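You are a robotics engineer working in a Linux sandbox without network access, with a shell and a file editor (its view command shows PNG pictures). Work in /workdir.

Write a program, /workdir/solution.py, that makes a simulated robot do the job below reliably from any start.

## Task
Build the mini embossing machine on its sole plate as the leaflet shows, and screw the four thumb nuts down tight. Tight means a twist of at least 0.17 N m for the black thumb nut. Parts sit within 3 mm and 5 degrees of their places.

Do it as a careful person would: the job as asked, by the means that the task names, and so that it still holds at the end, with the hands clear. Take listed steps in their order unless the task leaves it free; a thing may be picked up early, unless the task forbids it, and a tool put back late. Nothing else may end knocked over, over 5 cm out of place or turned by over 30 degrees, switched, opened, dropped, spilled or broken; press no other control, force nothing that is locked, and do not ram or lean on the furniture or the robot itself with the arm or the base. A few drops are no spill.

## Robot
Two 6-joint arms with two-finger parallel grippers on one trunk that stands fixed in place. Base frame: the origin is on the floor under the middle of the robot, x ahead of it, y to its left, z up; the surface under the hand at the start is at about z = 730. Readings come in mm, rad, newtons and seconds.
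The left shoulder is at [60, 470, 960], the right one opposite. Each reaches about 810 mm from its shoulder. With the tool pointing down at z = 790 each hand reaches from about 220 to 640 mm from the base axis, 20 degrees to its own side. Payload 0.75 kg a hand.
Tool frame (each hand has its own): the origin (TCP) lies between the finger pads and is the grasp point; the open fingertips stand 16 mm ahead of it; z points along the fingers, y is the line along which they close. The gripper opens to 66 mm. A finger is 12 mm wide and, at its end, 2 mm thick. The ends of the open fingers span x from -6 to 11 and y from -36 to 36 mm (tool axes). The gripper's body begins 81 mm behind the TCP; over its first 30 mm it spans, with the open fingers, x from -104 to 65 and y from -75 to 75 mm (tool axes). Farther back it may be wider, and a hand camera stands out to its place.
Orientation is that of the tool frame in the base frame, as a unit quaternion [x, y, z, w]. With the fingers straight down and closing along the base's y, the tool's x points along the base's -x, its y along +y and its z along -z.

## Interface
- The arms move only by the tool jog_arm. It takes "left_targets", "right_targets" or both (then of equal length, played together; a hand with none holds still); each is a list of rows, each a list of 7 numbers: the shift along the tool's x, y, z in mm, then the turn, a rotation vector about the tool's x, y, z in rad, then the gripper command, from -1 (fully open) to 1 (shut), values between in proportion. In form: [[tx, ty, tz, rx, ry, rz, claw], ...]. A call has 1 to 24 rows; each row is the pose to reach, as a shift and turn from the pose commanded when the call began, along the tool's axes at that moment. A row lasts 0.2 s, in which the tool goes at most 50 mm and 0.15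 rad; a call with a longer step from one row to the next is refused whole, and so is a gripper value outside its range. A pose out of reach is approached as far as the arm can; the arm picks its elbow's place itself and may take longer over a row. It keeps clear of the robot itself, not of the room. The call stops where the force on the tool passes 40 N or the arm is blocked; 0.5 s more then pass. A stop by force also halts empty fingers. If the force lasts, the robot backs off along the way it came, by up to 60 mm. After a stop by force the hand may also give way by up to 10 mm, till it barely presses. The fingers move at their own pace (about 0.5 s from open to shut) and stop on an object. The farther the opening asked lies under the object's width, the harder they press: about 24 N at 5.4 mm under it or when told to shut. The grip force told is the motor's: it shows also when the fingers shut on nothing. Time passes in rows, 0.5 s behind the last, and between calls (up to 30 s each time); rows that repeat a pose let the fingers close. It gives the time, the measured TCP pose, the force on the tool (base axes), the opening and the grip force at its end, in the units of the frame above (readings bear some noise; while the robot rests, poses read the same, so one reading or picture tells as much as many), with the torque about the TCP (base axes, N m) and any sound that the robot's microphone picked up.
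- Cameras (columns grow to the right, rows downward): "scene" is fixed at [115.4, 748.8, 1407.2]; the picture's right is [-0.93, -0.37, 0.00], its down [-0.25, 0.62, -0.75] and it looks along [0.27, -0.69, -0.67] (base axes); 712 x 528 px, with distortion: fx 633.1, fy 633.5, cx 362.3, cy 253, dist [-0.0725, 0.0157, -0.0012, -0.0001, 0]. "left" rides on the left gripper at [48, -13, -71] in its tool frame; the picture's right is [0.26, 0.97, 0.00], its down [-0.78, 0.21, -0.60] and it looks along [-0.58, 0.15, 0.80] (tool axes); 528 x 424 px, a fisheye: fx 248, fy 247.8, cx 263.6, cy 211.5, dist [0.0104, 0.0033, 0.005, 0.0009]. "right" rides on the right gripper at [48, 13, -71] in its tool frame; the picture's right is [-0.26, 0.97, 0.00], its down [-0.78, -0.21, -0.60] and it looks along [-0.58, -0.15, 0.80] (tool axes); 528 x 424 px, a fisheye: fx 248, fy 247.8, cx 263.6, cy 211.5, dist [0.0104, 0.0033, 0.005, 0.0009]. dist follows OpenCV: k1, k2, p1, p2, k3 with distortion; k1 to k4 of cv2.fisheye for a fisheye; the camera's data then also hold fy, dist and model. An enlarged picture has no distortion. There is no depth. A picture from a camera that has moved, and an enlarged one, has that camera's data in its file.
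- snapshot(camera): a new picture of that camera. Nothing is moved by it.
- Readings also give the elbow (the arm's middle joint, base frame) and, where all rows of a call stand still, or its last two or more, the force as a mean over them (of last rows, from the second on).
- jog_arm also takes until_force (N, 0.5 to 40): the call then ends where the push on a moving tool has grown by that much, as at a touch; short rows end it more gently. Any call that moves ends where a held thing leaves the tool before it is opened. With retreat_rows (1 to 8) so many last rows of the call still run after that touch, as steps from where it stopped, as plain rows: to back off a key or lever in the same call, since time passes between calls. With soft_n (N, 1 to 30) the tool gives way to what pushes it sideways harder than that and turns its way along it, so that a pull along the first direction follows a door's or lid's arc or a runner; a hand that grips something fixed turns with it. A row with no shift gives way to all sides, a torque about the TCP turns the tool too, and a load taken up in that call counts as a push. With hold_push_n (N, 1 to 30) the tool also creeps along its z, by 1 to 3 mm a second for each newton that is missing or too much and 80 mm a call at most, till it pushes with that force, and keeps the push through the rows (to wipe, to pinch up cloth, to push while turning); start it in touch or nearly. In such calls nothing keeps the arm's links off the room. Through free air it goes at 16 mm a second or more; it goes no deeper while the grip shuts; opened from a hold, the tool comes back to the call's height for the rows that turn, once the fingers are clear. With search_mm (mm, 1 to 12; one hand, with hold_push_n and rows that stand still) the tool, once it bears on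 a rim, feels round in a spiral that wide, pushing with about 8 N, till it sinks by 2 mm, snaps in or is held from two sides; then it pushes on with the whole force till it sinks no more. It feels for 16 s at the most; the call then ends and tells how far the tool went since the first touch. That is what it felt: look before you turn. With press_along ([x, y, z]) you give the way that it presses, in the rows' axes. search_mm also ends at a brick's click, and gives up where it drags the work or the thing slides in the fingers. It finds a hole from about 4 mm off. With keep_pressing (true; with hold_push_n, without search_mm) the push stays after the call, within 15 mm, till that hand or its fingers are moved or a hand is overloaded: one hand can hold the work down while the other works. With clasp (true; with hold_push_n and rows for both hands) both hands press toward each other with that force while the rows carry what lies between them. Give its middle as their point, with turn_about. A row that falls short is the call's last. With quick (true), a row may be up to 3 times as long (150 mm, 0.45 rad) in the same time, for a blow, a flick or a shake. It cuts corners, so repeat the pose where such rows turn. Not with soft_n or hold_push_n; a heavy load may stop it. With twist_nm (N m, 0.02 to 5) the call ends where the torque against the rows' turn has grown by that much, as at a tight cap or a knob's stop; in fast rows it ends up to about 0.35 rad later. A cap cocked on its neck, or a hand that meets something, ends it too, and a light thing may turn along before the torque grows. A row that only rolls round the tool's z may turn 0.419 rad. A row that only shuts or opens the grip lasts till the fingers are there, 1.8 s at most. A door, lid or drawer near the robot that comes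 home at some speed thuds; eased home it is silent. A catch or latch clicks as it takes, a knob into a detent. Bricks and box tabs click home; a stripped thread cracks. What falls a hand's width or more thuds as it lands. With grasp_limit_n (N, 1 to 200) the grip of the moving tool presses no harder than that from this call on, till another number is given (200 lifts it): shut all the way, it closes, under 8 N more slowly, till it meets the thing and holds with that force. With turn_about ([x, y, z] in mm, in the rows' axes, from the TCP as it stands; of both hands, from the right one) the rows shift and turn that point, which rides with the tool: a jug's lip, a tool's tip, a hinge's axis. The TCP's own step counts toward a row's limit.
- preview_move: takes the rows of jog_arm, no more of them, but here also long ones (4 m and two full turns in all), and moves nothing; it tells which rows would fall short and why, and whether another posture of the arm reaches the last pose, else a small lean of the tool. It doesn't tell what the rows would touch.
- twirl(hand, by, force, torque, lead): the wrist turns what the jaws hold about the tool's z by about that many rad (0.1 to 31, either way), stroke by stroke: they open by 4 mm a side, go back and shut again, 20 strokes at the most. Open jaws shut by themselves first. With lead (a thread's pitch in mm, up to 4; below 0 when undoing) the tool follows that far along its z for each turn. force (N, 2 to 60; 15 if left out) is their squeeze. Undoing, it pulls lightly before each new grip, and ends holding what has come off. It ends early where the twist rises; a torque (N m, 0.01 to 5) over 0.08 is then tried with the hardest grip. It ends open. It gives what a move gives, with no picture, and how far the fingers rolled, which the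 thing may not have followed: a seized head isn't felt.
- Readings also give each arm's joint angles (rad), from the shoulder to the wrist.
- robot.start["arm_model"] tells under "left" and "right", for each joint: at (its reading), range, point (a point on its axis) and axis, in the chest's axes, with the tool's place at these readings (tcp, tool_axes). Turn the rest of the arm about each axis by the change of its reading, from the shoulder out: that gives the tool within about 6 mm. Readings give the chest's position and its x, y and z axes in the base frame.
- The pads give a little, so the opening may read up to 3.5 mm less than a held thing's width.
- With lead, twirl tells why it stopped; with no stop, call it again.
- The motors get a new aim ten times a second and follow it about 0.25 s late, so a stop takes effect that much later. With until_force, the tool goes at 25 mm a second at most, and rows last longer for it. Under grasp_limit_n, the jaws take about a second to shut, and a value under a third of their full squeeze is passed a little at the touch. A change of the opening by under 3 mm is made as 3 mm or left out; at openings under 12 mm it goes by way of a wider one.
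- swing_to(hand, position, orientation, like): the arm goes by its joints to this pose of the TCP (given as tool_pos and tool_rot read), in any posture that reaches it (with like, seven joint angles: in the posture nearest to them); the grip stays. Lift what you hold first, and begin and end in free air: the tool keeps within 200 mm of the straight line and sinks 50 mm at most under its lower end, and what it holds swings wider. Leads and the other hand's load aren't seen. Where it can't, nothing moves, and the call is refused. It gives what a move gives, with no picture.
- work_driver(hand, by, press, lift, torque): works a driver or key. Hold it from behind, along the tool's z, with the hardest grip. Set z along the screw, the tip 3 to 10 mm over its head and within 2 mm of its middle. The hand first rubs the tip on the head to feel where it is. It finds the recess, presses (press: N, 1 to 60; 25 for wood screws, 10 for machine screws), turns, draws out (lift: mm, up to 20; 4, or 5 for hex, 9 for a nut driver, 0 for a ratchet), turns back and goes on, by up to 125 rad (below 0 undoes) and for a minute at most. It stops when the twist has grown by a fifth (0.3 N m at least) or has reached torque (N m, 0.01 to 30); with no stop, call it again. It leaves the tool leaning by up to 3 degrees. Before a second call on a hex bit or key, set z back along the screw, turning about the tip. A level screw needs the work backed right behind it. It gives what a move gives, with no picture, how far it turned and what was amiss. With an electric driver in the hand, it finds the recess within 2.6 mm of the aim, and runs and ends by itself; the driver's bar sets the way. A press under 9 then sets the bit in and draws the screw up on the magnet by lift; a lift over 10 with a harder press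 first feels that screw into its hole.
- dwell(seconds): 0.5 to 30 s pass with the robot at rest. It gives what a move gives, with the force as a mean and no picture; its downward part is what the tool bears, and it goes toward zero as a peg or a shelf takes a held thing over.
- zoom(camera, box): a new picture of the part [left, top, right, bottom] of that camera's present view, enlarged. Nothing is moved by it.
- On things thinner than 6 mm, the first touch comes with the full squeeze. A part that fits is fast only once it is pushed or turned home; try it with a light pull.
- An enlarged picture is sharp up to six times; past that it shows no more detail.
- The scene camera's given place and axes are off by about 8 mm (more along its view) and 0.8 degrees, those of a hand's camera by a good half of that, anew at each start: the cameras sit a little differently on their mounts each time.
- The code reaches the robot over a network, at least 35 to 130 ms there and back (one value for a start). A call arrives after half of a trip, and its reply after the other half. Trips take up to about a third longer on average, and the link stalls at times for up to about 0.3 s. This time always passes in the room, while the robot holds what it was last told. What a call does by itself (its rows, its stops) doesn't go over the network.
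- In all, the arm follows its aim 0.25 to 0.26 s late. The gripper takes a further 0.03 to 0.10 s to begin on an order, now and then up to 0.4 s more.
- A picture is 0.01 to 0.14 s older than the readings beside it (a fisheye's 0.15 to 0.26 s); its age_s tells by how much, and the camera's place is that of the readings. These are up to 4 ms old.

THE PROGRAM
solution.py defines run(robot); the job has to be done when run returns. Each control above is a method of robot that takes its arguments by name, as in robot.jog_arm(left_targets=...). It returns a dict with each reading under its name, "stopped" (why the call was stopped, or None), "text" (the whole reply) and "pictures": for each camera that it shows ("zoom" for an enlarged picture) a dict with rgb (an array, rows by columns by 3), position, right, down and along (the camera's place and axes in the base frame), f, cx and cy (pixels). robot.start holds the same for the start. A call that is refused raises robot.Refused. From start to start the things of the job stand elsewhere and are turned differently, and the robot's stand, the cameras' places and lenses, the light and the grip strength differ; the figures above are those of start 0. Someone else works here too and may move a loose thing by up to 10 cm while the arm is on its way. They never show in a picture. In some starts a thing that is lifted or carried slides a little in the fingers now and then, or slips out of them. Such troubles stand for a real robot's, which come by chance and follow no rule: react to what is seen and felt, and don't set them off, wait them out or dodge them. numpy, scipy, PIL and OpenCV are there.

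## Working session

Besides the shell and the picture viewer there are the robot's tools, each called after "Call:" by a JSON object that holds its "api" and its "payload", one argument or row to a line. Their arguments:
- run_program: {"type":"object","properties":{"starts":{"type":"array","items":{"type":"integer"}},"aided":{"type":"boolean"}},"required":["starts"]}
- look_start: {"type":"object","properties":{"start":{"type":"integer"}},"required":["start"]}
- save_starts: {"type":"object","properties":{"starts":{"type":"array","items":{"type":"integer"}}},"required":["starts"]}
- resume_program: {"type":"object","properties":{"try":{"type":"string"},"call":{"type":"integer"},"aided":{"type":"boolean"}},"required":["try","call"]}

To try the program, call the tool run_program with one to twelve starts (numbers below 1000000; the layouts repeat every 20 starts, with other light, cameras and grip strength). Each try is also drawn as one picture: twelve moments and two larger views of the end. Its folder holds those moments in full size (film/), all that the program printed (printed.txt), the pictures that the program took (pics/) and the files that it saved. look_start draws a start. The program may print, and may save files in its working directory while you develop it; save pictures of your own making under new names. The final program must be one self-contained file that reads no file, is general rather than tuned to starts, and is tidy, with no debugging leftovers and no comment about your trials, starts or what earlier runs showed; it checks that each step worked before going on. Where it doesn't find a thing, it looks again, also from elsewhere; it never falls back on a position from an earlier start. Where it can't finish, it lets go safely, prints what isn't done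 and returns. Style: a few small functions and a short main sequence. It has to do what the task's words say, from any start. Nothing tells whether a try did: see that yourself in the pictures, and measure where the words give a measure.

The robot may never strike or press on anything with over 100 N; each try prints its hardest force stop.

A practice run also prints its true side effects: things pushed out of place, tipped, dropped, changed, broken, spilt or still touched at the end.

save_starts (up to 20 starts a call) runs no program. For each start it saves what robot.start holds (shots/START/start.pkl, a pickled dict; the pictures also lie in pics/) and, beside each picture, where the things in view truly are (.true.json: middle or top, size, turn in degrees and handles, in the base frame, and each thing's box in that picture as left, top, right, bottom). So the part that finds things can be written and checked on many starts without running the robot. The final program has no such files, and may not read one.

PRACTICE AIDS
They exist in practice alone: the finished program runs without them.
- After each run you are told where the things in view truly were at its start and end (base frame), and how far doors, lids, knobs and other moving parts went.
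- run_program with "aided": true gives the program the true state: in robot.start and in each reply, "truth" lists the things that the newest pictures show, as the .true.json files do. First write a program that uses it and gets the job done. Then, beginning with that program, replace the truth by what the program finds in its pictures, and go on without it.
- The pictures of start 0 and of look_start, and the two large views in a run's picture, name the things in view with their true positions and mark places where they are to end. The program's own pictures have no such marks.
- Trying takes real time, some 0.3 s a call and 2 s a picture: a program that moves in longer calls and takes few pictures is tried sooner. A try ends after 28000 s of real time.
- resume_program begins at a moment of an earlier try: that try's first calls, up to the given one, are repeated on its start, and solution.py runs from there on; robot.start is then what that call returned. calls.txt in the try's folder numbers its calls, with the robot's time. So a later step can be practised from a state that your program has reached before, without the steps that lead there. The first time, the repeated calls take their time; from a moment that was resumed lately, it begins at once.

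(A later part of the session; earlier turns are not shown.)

Call:
{"api": "run_program", "payload": {
  "starts": [1,4,5,6,7,11,15,18],
  "aided": true
}}

```text
start 1: the program ran to its end; ended at 2344 s after 1560 calls; force stops 0; side effects: none; picture: runs/022_start1/film.png
truly, at the start (base frame, mm): teal bearing block middle [364.0, 160.0, 757.0], turned 112.0 degrees; teal bearing block middle [627.0, 9.0, 757.0], turned 166.0 degrees; cream bearing block middle [590.0, 85.0, 768.0], turned 96.0 degrees; cream bearing block middle [492.0, 221.0, 768.0], turned -51.0 degrees; orange bearing block middle [516.0, 375.0, 756.0], turned -1.0 degrees; orange bearing block middle [418.0, 283.0, 759.0], turned 89.0 degrees; plain steel roller middle [606.0, -245.0, 769.0], turned -90.0 degrees; roller with crank middle [535.0, -261.0, 780.0], turned -90.0 degrees; cream feed bed middle [631.0, 280.0, 762.0], turned 7.0 degrees; cream feed bed middle [407.0, 397.0, 753.0], turned -3.0 degrees; teal machine hood middle [415.0, -170.0, 768.0], turned -90.0 degrees; black thumb nut middle [495.0, -315.0, 757.0], turned -13.0 degrees; black thumb nut middle [541.0, -382.0, 742.0], turned 155.0 degrees; black thumb nut middle [490.0, -360.0, 757.0], turned 96.0 degrees; black thumb nut middle [439.0, -412.0, 740.0], turned 173.0 degrees; embossing machine board middle [490.0, 5.0, 764.0], turned -90.0 degrees
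truly, at the end (base frame, mm): teal bearing block middle [515.0, 52.0, 767.0], turned -90.0 degrees; teal bearing block middle [514.0, -42.0, 767.0], turned 90.0 degrees; cream bearing block middle [514.0, -41.0, 798.0], turned -90.0 degrees; cream bearing block middle [516.0, 50.0, 798.0], turned -90.0 degrees; orange bearing block middle [515.0, 51.0, 831.0], turned -91.0 degrees; orange bearing block middle [514.0, -41.0, 831.0], turned -91.0 degrees; plain steel roller middle [515.0, 5.0, 776.0], turned 89.0 degrees; roller with crank middle [515.0, -11.0, 802.0], turned -91.0 degrees; cream feed bed middle [556.0, 5.0, 772.0], turned -91.0 degrees; cream feed bed middle [474.0, 6.0, 772.0], turned 90.0 degrees; teal machine hood middle [514.0, 5.0, 855.0], turned -90.0 degrees; black thumb nut middle [543.0, 51.0, 859.0], turned -42.0 degrees; black thumb nut middle [487.0, 51.0, 859.0], turned 159.0 degrees; black thumb nut middle [543.0, -41.0, 859.0], turned 44.0 degrees; black thumb nut middle [487.0, -41.0, 859.0], turned -21.0 degrees; yellow t-shirt middle [685.0, 516.0, 758.0], its own corners (two of the hem, then the upper outer ends) [[748.0, 498.0, 732.0], [719.0, 585.0, 732.0], [689.0, 612.0, 731.0], [729.0, 434.0, 731.0]], the middle of its top edge [585.0, 537.0, 732.0], 21% lying open
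Trying again: the teal bearing block does not sit in its place.
Trying again: the teal bearing block is not where it was seen.
Trying again: the teal bearing block is not where it was seen.
Trying again: the teal bearing block is not where it was seen.
Trying again: the teal bearing block is not where it was seen.
Trying again: the teal bearing block is not where it was seen.
Trying again: the teal bearing block is not where it was seen.
Trying again: the plain roller does not sit in its place.
Trying again: the orange bearing block is not where it was seen.
A thumb nut may not be tight.
sim 2344
real 3900 cpu 171

start 4: the program ran to its end; ended at 1118 s after 886 calls; force stops 0; side effects: none; picture: runs/022_start4/film.png
truly, at the start (base frame, mm): teal bearing block middle [384.0, -71.0, 757.0], turned 147.0 degrees; teal bearing block middle [604.0, -196.0, 757.0], turned 43.0 degrees; cream bearing block middle [585.0, 40.0, 768.0], turned -90.0 degrees; cream bearing block middle [386.0, 213.0, 768.0], turned 26.0 degrees; orange bearing block middle [397.0, 121.0, 759.0], turned -51.0 degrees; orange bearing block middle [484.0, 303.0, 752.0], turned 21.0 degrees; plain steel roller middle [606.0, -345.0, 769.0], turned -90.0 degrees; roller with crank middle [535.0, -361.0, 780.0], turned -90.0 degrees; cream feed bed middle [588.0, 270.0, 762.0], turned -173.0 degrees; cream feed bed middle [464.0, 204.0, 762.0], turned -79.0 degrees; teal machine hood middle [415.0, -270.0, 768.0], turned -90.0 degrees; black thumb nut middle [577.0, -544.0, 740.0], turned 134.0 degrees; black thumb nut middle [457.0, -403.0, 757.0], turned 107.0 degrees; black thumb nut middle [378.0, -442.0, 757.0], turned -170.0 degrees; black thumb nut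 middle [463.0, -502.0, 740.0], turned -50.0 degrees; embossing machine board middle [490.0, -95.0, 764.0], turned -90.0 degrees
truly, at the end (base frame, mm): teal bearing block middle [525.0, -48.0, 775.0], turned -89.0 degrees; teal bearing block middle [523.0, -125.0, 771.0], turned 109.0 degrees; cream bearing block middle [585.0, 40.0, 768.0], turned -90.0 degrees; cream bearing block middle [386.0, 213.0, 768.0], turned 26.0 degrees; orange bearing block middle [397.0, 121.0, 759.0], turned -51.0 degrees; orange bearing block middle [485.0, 303.0, 752.0], turned 21.0 degrees; plain steel roller middle [606.0, -345.0, 769.0], turned -90.0 degrees; roller with crank middle [535.0, -361.0, 780.0], turned -90.0 degrees; cream feed bed middle [588.0, 270.0, 762.0], turned -173.0 degrees; cream feed bed middle [464.0, 204.0, 762.0], turned -79.0 degrees; teal machine hood middle [415.0, -270.0, 768.0], turned -90.0 degrees; black thumb nut middle [577.0, -544.0, 740.0], turned 134.0 degrees; black thumb nut middle [457.0, -403.0, 757.0], turned 107.0 degrees; black thumb nut middle [378.0, -442.0, 757.0], turned -170.0 degrees; black thumb nut middle [463.0, -502.0, 740.0], turned -50.0 degrees; yellow t-shirt middle [685.0, 416.0, 758.0], its own corners (two of the hem, then the upper outer ends) [[748.0, 398.0, 732.0], [719.0, 485.0, 732.0], [689.0, 512.0, 731.0], [729.0, 334.0, 731.0]], the middle of its top edge [585.0, 437.0, 732.0], 21% lying open
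Trying again: the teal bearing block does not sit in its place.
Trying again: the teal bearing block is not where it was seen.
Trying again: the teal bearing block slipped out of the fingers.
Trying again: the teal bearing block is not where it was seen.
Trying again: the teal bearing block does not sit in its place.
Trying again: the teal bearing block does not sit in its place.
Trying again: the teal bearing block does not sit in its place.
Trying again: the teal bearing block does not sit in its place.
Trying again: the teal bearing block does not sit in its place.
Trying again: the teal bearing block does not sit in its place.
Trying again: the teal bearing block does not go down.
Trying again: the teal bearing block is not where it was seen.
Trying again: the teal bearing block is not where it was seen.
Trying again: the teal bearing block is not where it was seen.
Trying again: the teal bearing block does not go down.
Stopped: the teal bearing block could not be built in. Not built in: teal bearing block, plain roller, feed bed, cream bearing block, roller with crank, orange bearing block, hood, thumb nut.
sim 1118
real 1200 cpu 74

start 5: the program ran to its end; ended at 600 s after 483 calls; force stops 0; side effects: none; picture: runs/022_start5/film.png
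truly, at the start (base frame, mm): teal bearing block middle [319.0, 152.0, 757.0], turned -131.0 degrees; teal bearing block middle [630.0, -267.0, 737.0], turned 179.0 degrees; cream bearing block middle [548.0, 101.0, 768.0], turned -100.0 degrees; cream bearing block middle [367.0, 403.0, 751.0], turned 120.0 degrees; orange bearing block middle [326.0, 291.0, 759.0], turned 150.0 degrees; orange bearing block middle [435.0, 368.0, 759.0], turned -7.0 degrees; plain steel roller middle [556.0, -245.0, 769.0], turned -90.0 degrees; roller with crank middle [485.0, -261.0, 780.0], turned -90.0 degrees; cream feed bed middle [503.0, 359.0, 762.0], turned -104.0 degrees; cream feed bed middle [433.0, 271.0, 762.0], turned 147.0 degrees; teal machine hood middle [365.0, -170.0, 768.0], turned -90.0 degrees; black thumb nut middle [432.0, -423.0, 740.0], turned 52.0 degrees; black thumb nut middle [310.0, -401.0, 740.0], turned 104.0 degrees; black thumb nut middle [563.0, -329.0, 757.0], turned -54.0 degrees; black thumb nut middle [436.0, -318.0, 757.0], turned -156.0 degrees; sole plate middle [465.0, 5.0, 802.0], turned -90.0 degrees
truly, at the end (base frame, mm): teal bearing block middle [319.0, 152.0, 757.0], turned -131.0 degrees; teal bearing block middle [466.0, 52.0, 767.0], turned 90.0 degrees; cream bearing block middle [548.0, 101.0, 768.0], turned -100.0 degrees; cream bearing block middle [367.0, 403.0, 751.0], turned 120.0 degrees; orange bearing block middle [326.0, 291.0, 759.0], turned 150.0 degrees; orange bearing block middle [435.0, 368.0, 759.0], turned -7.0 degrees; plain steel roller middle [556.0, -245.0, 769.0], turned -90.0 degrees; roller with crank middle [485.0, -261.0, 780.0], turned -90.0 degrees; cream feed bed middle [503.0, 359.0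, 762.0], turned -104.0 degrees; cream feed bed middle [433.0, 271.0, 762.0], turned 147.0 degrees; teal machine hood middle [365.0, -170.0, 768.0], turned -90.0 degrees; black thumb nut middle [432.0, -423.0, 740.0], turned 52.0 degrees; black thumb nut middle [310.0, -401.0, 740.0], turned 104.0 degrees; black thumb nut middle [563.0, -329.0, 757.0], turned -54.0 degrees; black thumb nut middle [436.0, -318.0, 757.0], turned -156.0 degrees; yellow t-shirt middle [635.0, 516.0, 758.0], its own corners (two of the hem, then the upper outer ends) [[698.0, 498.0, 732.0], [669.0, 585.0, 732.0], [639.0, 612.0, 731.0], [679.0, 434.0, 731.0]], the middle of its top edge [535.0, 537.0, 732.0], 21% lying open
Trying again: the fingers missed the teal bearing block.
Trying again: the fingers missed the teal bearing block.
Trying again: the fingers missed the teal bearing block.
Trying again: the fingers missed the teal bearing block.
Trying again: the fingers missed the teal bearing block.
Trying again: the fingers missed the teal bearing block.
Trying again: the fingers missed the teal bearing block.
Trying again: the fingers missed the teal bearing block.
Trying again: the fingers missed the teal bearing block.
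Trying again: the fingers missed the teal bearing block.
Trying again: the fingers missed the teal bearing block.
Trying again: the fingers missed the teal bearing block.
Trying again: the fingers missed the teal bearing block.
Trying again: the fingers missed the teal bearing block.
Trying again: the fingers missed the teal bearing block.
Stopped: the teal bearing block could not be built in. Not built in: teal bearing block, plain roller, feed bed, cream bearing block, roller with crank, orange bearing block, hood, thumb nut.
sim 600
real 549 cpu 87

start 6: the program ran to its end; ended at 2081 s after 1344 calls; force stops 0; side effects: none; picture: runs/022_start6/film.png
truly, at the start (base frame, mm): teal bearing block middle [344.0, 58.0, 757.0], turned -54.0 degrees; teal bearing block middle [624.0, -298.0, 740.0], turned 167.0 degrees; cream bearing block middle [591.0, 134.0, 768.0], turned -11.0 degrees; cream bearing block middle [332.0, 234.0, 768.0], turned 106.0 degrees; orange bearing block middle [452.0, 254.0, 759.0], turned 178.0 degrees; orange bearing block middle [380.0, 195.0, 759.0], turned -90.0 degrees; plain steel roller middle [556.0, -245.0, 769.0], turned -90.0 degrees; roller with crank middle [485.0, -261.0, 780.0], turned -90.0 degrees; cream feed bed middle [467.0, 405.0, 749.0], turned -165.0 degrees; cream feed bed middle [328.0, 393.0, 757.0], turned 110.0 degrees; teal machine hood middle [365.0, -170.0, 768.0], turned -90.0 degrees; black thumb nut middle [322.0, -396.0, 740.0], turned -170.0 degrees; black thumb nut middle [539.0, -357.0, 757.0], turned -170.0 degrees; black thumb nut middle [401.0, -412.0, 740.0], turned -91.0 degrees; black thumb nut middle [344.0, -293.0, 757.0], turned 135.0 degrees; sole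 plate middle [465.0, 5.0, 802.0], turned -90.0 degrees
truly, at the end (base frame, mm): teal bearing block middle [465.0, 51.0, 767.0], turned -90.0 degrees; teal bearing block middle [465.0, -41.0, 767.0], turned 90.0 degrees; cream bearing block middle [465.0, -42.0, 798.0], turned 90.0 degrees; cream bearing block middle [466.0, 51.0, 798.0], turned -91.0 degrees; orange bearing block middle [466.0, 51.0, 831.0], turned 89.0 degrees; orange bearing block middle [465.0, -41.0, 831.0], turned 89.0 degrees; plain steel roller middle [465.0, 6.0, 776.0], turned 89.0 degrees; roller with crank middle [465.0, -11.0, 802.0], turned -91.0 degrees; cream feed bed middle [424.0, 5.0, 772.0], turned 90.0 degrees; cream feed bed middle [506.0, 5.0, 772.0], turned -91.0 degrees; teal machine hood middle [465.0, 4.0, 855.0], turned 90.0 degrees; black thumb nut middle [493.0, -41.0, 859.0], turned 3.0 degrees; black thumb nut middle [437.0, 51.0, 859.0], turned -168.0 degrees; black thumb nut middle [437.0, -41.0, 859.0], turned -86.0 degrees; black thumb nut middle [493.0, 51.0, 859.0], turned -51.0 degrees; yellow t-shirt middle [635.0, 516.0, 758.0], its own corners (two of the hem, then the upper outer ends) [[698.0, 498.0, 732.0], [669.0, 585.0, 732.0], [639.0, 612.0, 731.0], [679.0, 434.0, 731.0]], the middle of its top edge [535.0, 537.0, 732.0], 21% lying open
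Trying again: the teal bearing block does not sit in its place.
Trying again: the plain roller does not sit in its place.
Trying again: the plain roller does not sit in its place.
Trying again: the plain roller does not sit in its place.
Trying again: the thumb nut does not go down.
sim 2081
real 3950 cpu 113

start 7: the program ran to its end; ended at 779 s after 621 calls; force stops 18, the hardest at 40 N; side effects: none; picture: runs/022_start7/film.png
truly, at the start (base frame, mm): teal bearing block middle [364.0, 159.0, 757.0], turned 19.0 degrees; teal bearing block middle [676.0, -296.0, 737.0], turned 15.0 degrees; cream bearing block middle [543.0, 139.0, 768.0], turned 145.0 degrees; cream bearing block middle [574.0, 249.0, 768.0], turned -117.0 degrees; orange bearing block middle [641.0, 307.0, 759.0], turned -167.0 degrees; orange bearing block middle [469.0, 361.0, 759.0], turned 30.0 degrees; plain steel roller middle [606.0, -245.0, 769.0], turned -90.0 degrees; roller with crank middle [535.0, -261.0, 780.0], turned -90.0 degrees; cream feed bed middle [563.0, 351.0, 762.0], turned 55.0 degrees; cream feed bed middle [387.0, 339.0, 762.0], turned 173.0 degrees; teal machine hood middle [415.0, -170.0, 768.0], turned -90.0 degrees; black thumb nut middle [479.0, -401.0, 740.0], turned -158.0 degrees; black thumb nut middle [606.0, -352.0, 757.0], turned -139.0 degrees; black thumb nut middle [422.0, -292.0, 757.0], turned 87.0 degrees; black thumb nut middle [422.0, -401.0, 740.0], turned 21.0 degrees; embossing machine board middle [490.0, 5.0, 764.0], turned -90.0 degrees
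truly, at the end (base frame, mm): teal bearing block middle [515.0, 52.0, 767.0], turned -90.0 degrees; teal bearing block middle [515.0, -40.0, 767.0], turned -89.0 degrees; cream bearing block middle [543.0, 139.0, 768.0], turned 145.0 degrees; cream bearing block middle [515.0, 51.0, 798.0], turned 90.0 degrees; orange bearing block middle [641.0, 307.0, 759.0], turned -167.0 degrees; orange bearing block middle [469.0, 361.0, 759.0], turned 30.0 degrees; plain steel roller middle [515.0, 6.0, 777.0], turned 91.0 degrees; roller with crank middle [535.0, -261.0, 780.0], turned -90.0 degrees; cream feed bed middle [474.0, 6.0, 772.0], turned 91.0 degrees; cream feed bed middle [556.0, 6.0, 772.0], turned -91.0 degrees; teal machine hood middle [415.0, -170.0, 768.0], turned -90.0 degrees; black thumb nut middle [479.0, -401.0, 740.0], turned -158.0 degrees; black thumb nut middle [606.0, -352.0, 757.0], turned -139.0 degrees; black thumb nut middle [422.0, -292.0, 757.0], turned 87.0 degrees; black thumb nut middle [422.0, -401.0, 740.0], turned 21.0 degrees; yellow t-shirt middle [685.0, 516.0, 758.0], its own corners (two of the hem, then the upper outer ends) [[748.0, 498.0, 732.0], [719.0, 585.0, 732.0], [689.0, 612.0, 731.0], [729.0, 434.0, 731.0]], the middle of its top edge [585.0, 537.0, 732.0], 21% lying open
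Trying again: the fingers missed the teal bearing block.
Trying again: the teal bearing block does not go down.
Trying again: the cream bearing block keeps moving in the fingers.
Trying again: the fingers missed the cream bearing block.
Trying again: the cream bearing block is not where it was seen.
Trying again: the fingers missed the cream bearing block.
Trying again: the cream bearing block is not where it was seen.
Trying again: the fingers missed the cream bearing block.
Trying again: the fingers missed the cream bearing block.
Trying again: the cream bearing block is not where it was seen.
Trying again: the left arm met something on its way.
Trying again: the fingers missed the cream bearing block.
Trying again: the fingers missed the cream bearing block.
Trying again: the cream bearing block is not where it was seen.
Trying again: the left arm met something on its way.
Trying again: the fingers missed the cream bearing block.
Trying again: the cream bearing block is not where it was seen.
Trying again: the fingers missed the cream bearing block.
Stopped: the cream bearing block could not be built in. Not built in: cream bearing block, roller with crank, orange bearing block, hood, thumb nut.
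sim 778
real 866 cpu 99

start 11: the program ran to its end; ended at 580 s after 399 calls; force stops 0; side effects: none; picture: runs/022_start11/film.png
truly, at the start (base frame, mm): teal bearing block middle [317.0, -61.0, 757.0], turned -173.0 degrees; teal bearing block middle [584.0, -65.0, 757.0], turned -12.0 degrees; cream bearing block middle [587.0, 123.0, 754.0], turned -28.0 degrees; cream bearing block middle [457.0, 318.0, 768.0], turned 130.0 degrees; orange bearing block middle [522.0, 225.0, 759.0], turned -100.0 degrees; orange bearing block middle [401.0, 405.0, 751.0], turned -143.0 degrees; plain steel roller middle [556.0, -245.0, 769.0], turned -90.0 degrees; roller with crank middle [485.0, -261.0, 780.0], turned -90.0 degrees; cream feed bed middle [578.0, 299.0, 762.0], turned -35.0 degrees; cream feed bed middle [380.0, 325.0, 762.0], turned 90.0 degrees; teal machine hood middle [365.0, -170.0, 768.0], turned -90.0 degrees; black thumb nut middle [541.0, -335.0, 757.0], turned -39.0 degrees; black thumb nut middle [404.0, -325.0, 757.0], turned -61.0 degrees; black thumb nut middle [382.0, -379.0, 740.0], turned -167.0 degrees; black thumb nut middle [358.0, -334.0, 757.0], turned -69.0 degrees; sole plate middle [465.0, 5.0, 802.0], turned -90.0 degrees
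truly, at the end (base frame, mm): teal bearing block middle [464.0, 52.0, 767.0], turned -89.0 degrees; teal bearing block middle [465.0, -41.0, 767.0], turned -90.0 degrees; cream bearing block middle [614.0, 97.0, 750.0], turned 0.0 degrees; cream bearing block middle [465.0, 51.0, 798.0], turned -90.0 degrees; orange bearing block middle [522.0, 225.0, 759.0], turned -100.0 degrees; orange bearing block middle [401.0, 405.0, 751.0], turned -143.0 degrees; plain steel roller middle [464.0, 6.0, 777.0], turned 90.0 degrees; roller with crank middle [485.0, -261.0, 780.0], turned -90.0 degrees; cream feed bed middle [506.0, 5.0, 772.0], turned -90.0 degrees; cream feed bed middle [424.0, 4.0, 772.0], turned 90.0 degrees; teal machine hood middle [365.0, -170.0, 768.0], turned -90.0 degrees; black thumb nut middle [541.0, -335.0, 757.0], turned -39.0 degrees; black thumb nut middle [405.0, -325.0, 757.0], turned -61.0 degrees; black thumb nut middle [382.0, -379.0, 740.0], turned -167.0 degrees; black thumb nut middle [358.0, -334.0, 757.0], turned -69.0 degrees; yellow t-shirt middle [635.0, 516.0, 758.0], its own corners (two of the hem, then the upper outer ends) [[698.0, 498.0, 732.0], [669.0, 585.0, 732.0], [639.0, 612.0, 731.0], [679.0, 434.0, 731.0]], the middle of its top edge [535.0, 537.0, 732.0], 21% lying open
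Trying again: the fingers missed the cream bearing block.
Trying again: no grasp takes the cream bearing block to its seat.
Trying again: no grasp takes the cream bearing block to its seat.
Trying again: no grasp takes the cream bearing block to its seat.
Trying again: no grasp takes the cream bearing block to its seat.
Trying again: no grasp takes the cream bearing block to its seat.
Trying again: no grasp takes the cream bearing block to its seat.
Trying again: no grasp takes the cream bearing block to its seat.
Trying again: no grasp takes the cream bearing block to its seat.
Trying again: no grasp takes the cream bearing block to its seat.
Trying again: no grasp takes the cream bearing block to its seat.
Trying again: no grasp takes the cream bearing block to its seat.
Trying again: no grasp takes the cream bearing block to its seat.
Trying again: no grasp takes the cream bearing block to its seat.
Trying again: no grasp takes the cream bearing block to its seat.
Trying again: no grasp takes the cream bearing block to its seat.
Stopped: the cream bearing block could not be built in. Not built in: cream bearing block, roller with crank, orange bearing block, hood, thumb nut.
sim 580
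real 687 cpu 173

start 15: the program ran to its end; ended at 1588 s after 1128 calls; force stops 0; side effects: none; picture: runs/022_start15/film.png
truly, at the start (base frame, mm): teal bearing block middle [306.0, 319.0, 757.0], turned -22.0 degrees; teal bearing block middle [491.0, -73.0, 757.0], turned -93.0 degrees; cream bearing block middle [535.0, 140.0, 768.0], turned -90.0 degrees; cream bearing block middle [359.0, 206.0, 768.0], turned 38.0 degrees; orange bearing block middle [448.0, 191.0, 759.0], turned 17.0 degrees; orange bearing block middle [632.0, 380.0, 737.0], turned -137.0 degrees; plain steel roller middle [556.0, -245.0, 769.0], turned -90.0 degrees; roller with crank middle [485.0, -261.0, 780.0], turned -90.0 degrees; cream feed bed middle [510.0, 340.0, 762.0], turned 14.0 degrees; cream feed bed middle [421.0, 393.0, 754.0], turned 0.0 degrees; teal machine hood middle [365.0, -170.0, 768.0], turned -90.0 degrees; black thumb nut middle [531.0, -340.0, 757.0], turned 91.0 degrees; black thumb nut middle [474.0, -382.0, 740.0], turned 87.0 degrees; black thumb nut middle [421.0, -425.0, 742.0], turned 74.0 degrees; black thumb nut middle [309.0, -318.0, 757.0], turned 33.0 degrees; sole plate middle [465.0, 5.0, 802.0], turned -90.0 degrees
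truly, at the end (base frame, mm): teal bearing block middle [465.0, 51.0, 767.0], turned -90.0 degrees; teal bearing block middle [469.0, -14.0, 767.0], turned 80.0 degrees; cream bearing block middle [535.0, 140.0, 768.0], turned -90.0 degrees; cream bearing block middle [359.0, 206.0, 768.0], turned 38.0 degrees; orange bearing block middle [448.0, 191.0, 759.0], turned 17.0 degrees; orange bearing block middle [632.0, 380.0, 737.0], turned -137.0 degrees; plain steel roller middle [556.0, -245.0, 769.0], turned -90.0 degrees; roller with crank middle [485.0, -261.0, 780.0], turned -90.0 degrees; cream feed bed middle [510.0, 340.0, 762.0], turned 14.0 degrees; cream feed bed middle [421.0, 393.0, 754.0], turned 0.0 degrees; teal machine hood middle [365.0, -170.0, 768.0], turned -90.0 degrees; black thumb nut middle [531.0, -340.0, 757.0], turned 91.0 degrees; black thumb nut middle [474.0, -382.0, 740.0], turned 87.0 degrees; black thumb nut middle [421.0, -425.0, 742.0], turned 74.0 degrees; black thumb nut middle [309.0, -318.0, 757.0], turned 33.0 degrees; yellow t-shirt middle [635.0, 516.0, 758.0], its own corners (two of the hem, then the upper outer ends) [[698.0, 498.0, 732.0], [669.0, 585.0, 732.0], [639.0, 612.0, 731.0], [679.0, 434.0, 731.0]], the middle of its top edge [535.0, 537.0, 732.0], 21% lying open
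Trying again: the teal bearing block does not sit in its place.
Trying again: the teal bearing block is not where it was seen.
Trying again: the teal bearing block does not go down.
Trying again: the teal bearing block does not go down.
Trying again: the teal bearing block does not go down.
Trying again: the teal bearing block does not go down.
Trying again: the teal bearing block is not where it was seen.
Trying again: the teal bearing block does not sit in its place.
Trying again: the teal bearing block is not where it was seen.
Trying again: the teal bearing block does not go down.
Trying again: the teal bearing block does not go down.
Trying again: the teal bearing block does not go down.
Trying again: the teal bearing block is not where it was seen.
Trying again: no teal bearing block is to be seen.
Trying again: no teal bearing block is to be seen.
Trying again: no teal bearing block is to be seen.
Stopped: the teal bearing block could not be built in. Not built in: teal bearing block, plain roller, feed bed, cream bearing block, roller with crank, orange bearing block, hood, thumb nut.
sim 1588
real 1468 cpu 163

start 18: the program ran to its end; ended at 1905 s after 1239 calls; force stops 0; side effects: none; picture: runs/022_start18/film.png
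truly, at the start (base frame, mm): teal bearing block middle [371.0, -98.0, 757.0], turned 99.0 degrees; teal bearing block middle [612.0, -151.0, 757.0], turned 34.0 degrees; cream bearing block middle [571.0, 58.0, 768.0], turned 109.0 degrees; cream bearing block middle [531.0, 323.0, 768.0], turned -128.0 degrees; orange bearing block middle [608.0, 163.0, 759.0], turned 50.0 degrees; orange bearing block middle [433.0, 163.0, 759.0], turned 83.0 degrees; plain steel roller middle [606.0, -295.0, 769.0], turned -90.0 degrees; roller with crank middle [535.0, -311.0, 780.0], turned -90.0 degrees; cream feed bed middle [553.0, 242.0, 762.0], turned -169.0 degrees; cream feed bed middle [395.0, 294.0, 762.0], turned -94.0 degrees; teal machine hood middle [415.0, -220.0, 768.0], turned -90.0 degrees; black thumb nut middle [547.0, -440.0, 740.0], turned 55.0 degrees; black thumb nut middle [480.0, -440.0, 740.0], turned 170.0 degrees; black thumb nut middle [420.0, -443.0, 740.0], turned -56.0 degrees; black thumb nut middle [358.0, -452.0, 740.0], turned 129.0 degrees; embossing machine board middle [490.0, -45.0, 764.0], turned -90.0 degrees
truly, at the end (base frame, mm): teal bearing block middle [516.0, 1.0, 767.0], turned 90.0 degrees; teal bearing block middle [516.0, -91.0, 767.0], turned -90.0 degrees; cream bearing block middle [515.0, -91.0, 798.0], turned -90.0 degrees; cream bearing block middle [515.0, 1.0, 798.0], turned -90.0 degrees; orange bearing block middle [516.0, 0.0, 831.0], turned 90.0 degrees; orange bearing block middle [515.0, -91.0, 831.0], turned -90.0 degrees; plain steel roller middle [515.0, -46.0, 776.0], turned 90.0 degrees; roller with crank middle [514.0, -62.0, 802.0], turned -90.0 degrees; cream feed bed middle [556.0, -46.0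, 772.0], turned -91.0 degrees; cream feed bed middle [474.0, -45.0, 772.0], turned 90.0 degrees; teal machine hood middle [515.0, -46.0, 855.0], turned -90.0 degrees; black thumb nut middle [487.0, 1.0, 859.0], turned 34.0 degrees; black thumb nut middle [480.0, -440.0, 740.0], turned 170.0 degrees; black thumb nut middle [543.0, -91.0, 859.0], turned -177.0 degrees; black thumb nut middle [487.0, -91.0, 859.0], turned -40.0 degrees; yellow t-shirt middle [685.0, 466.0, 758.0], its own corners (two of the hem, then the upper outer ends) [[748.0, 448.0, 732.0], [719.0, 535.0, 732.0], [689.0, 562.0, 731.0], [729.0, 384.0, 731.0]], the middle of its top edge [585.0, 487.0, 732.0], 21% lying open
Trying again: the teal bearing block keeps moving in the fingers.
Trying again: the teal bearing block is not where it was seen.
Trying again: the plain roller does not sit in its place.
Trying again: no grasp takes the thumb nut to its seat.
Trying again: no grasp takes the thumb nut to its seat.
Trying again: no grasp takes the thumb nut to its seat.
Trying again: no grasp takes the thumb nut to its seat.
Trying again: no grasp takes the thumb nut to its seat.
Trying again: no grasp takes the thumb nut to its seat.
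Trying again: no grasp takes the thumb nut to its seat.
Trying again: no grasp takes the thumb nut to its seat.
Trying again: no grasp takes the thumb nut to its seat.
Trying again: no grasp takes the thumb nut to its seat.
Trying again: no grasp takes the thumb nut to its seat.
Trying again: no grasp takes the thumb nut to its seat.
Trying again: no grasp takes the thumb nut to its seat.
Trying again: no grasp takes the thumb nut to its seat.
Trying again: no grasp takes the thumb nut to its seat.
Trying again: no grasp takes the thumb nut to its seat.
Trying again: no grasp takes the thumb nut to its seat.
Trying again: no grasp takes the thumb nut to its seat.
Trying again: no grasp takes the thumb nut to its seat.
Trying again: no grasp takes the thumb nut to its seat.
Trying again: no grasp takes the thumb nut to its seat.
Trying again: no grasp takes the thumb nut to its seat.
Trying again: no grasp takes the thumb nut to its seat.
Trying again: no grasp takes the thumb nut to its seat.
Trying again: no grasp takes the thumb nut to its seat.
Trying again: no grasp takes the thumb nut to its seat.
Trying again: no grasp takes the thumb nut to its seat.
Trying again: no grasp takes the thumb nut to its seat.
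Trying again: no grasp takes the thumb nut to its seat.
Trying again: no grasp takes the thumb nut to its seat.
Stopped: the thumb nut could not be built in. Not built in: thumb nut.
sim 1905
real 3124 cpu 140
```

```bash
cd /workdir && ls && wc -l src/*.py
```

```text
__pycache__
core0.py
dev.py
devrun.py
exphelp.py
explib.py
machine.py
mock.py
pics
plot.py
runs
shots
show.py
solution.py
src
start0
sub.py
t1.py
t10.py
t11.py
t12.py
t13.py
t14.py
t2.py
t20.py
t21.py
t22.py
t23.py
t24.py
t25.py
t26.py
t27.py
t28.py
t29.py
t3.py
t30.py
t31.py
t32.py
t33.py
t34.py
t35.py
t36.py
t37.py
t38.py
t39.py
t4.py
t5.py
t6.py
t7.py
t8.py
t9.py
tmp
tools_montage.py
vis0.py
   77 src/a_geometry.py
  164 src/b_shapes.py
  146 src/c_pictures.py
  243 src/d_arm.py
   56 src/e_finding.py
  177 src/f_fitting.py
  130 src/g_bench.py
  210 src/h_planning.py
  243 src/i_moves.py
   13 src/j_main.py
 1459 total
```

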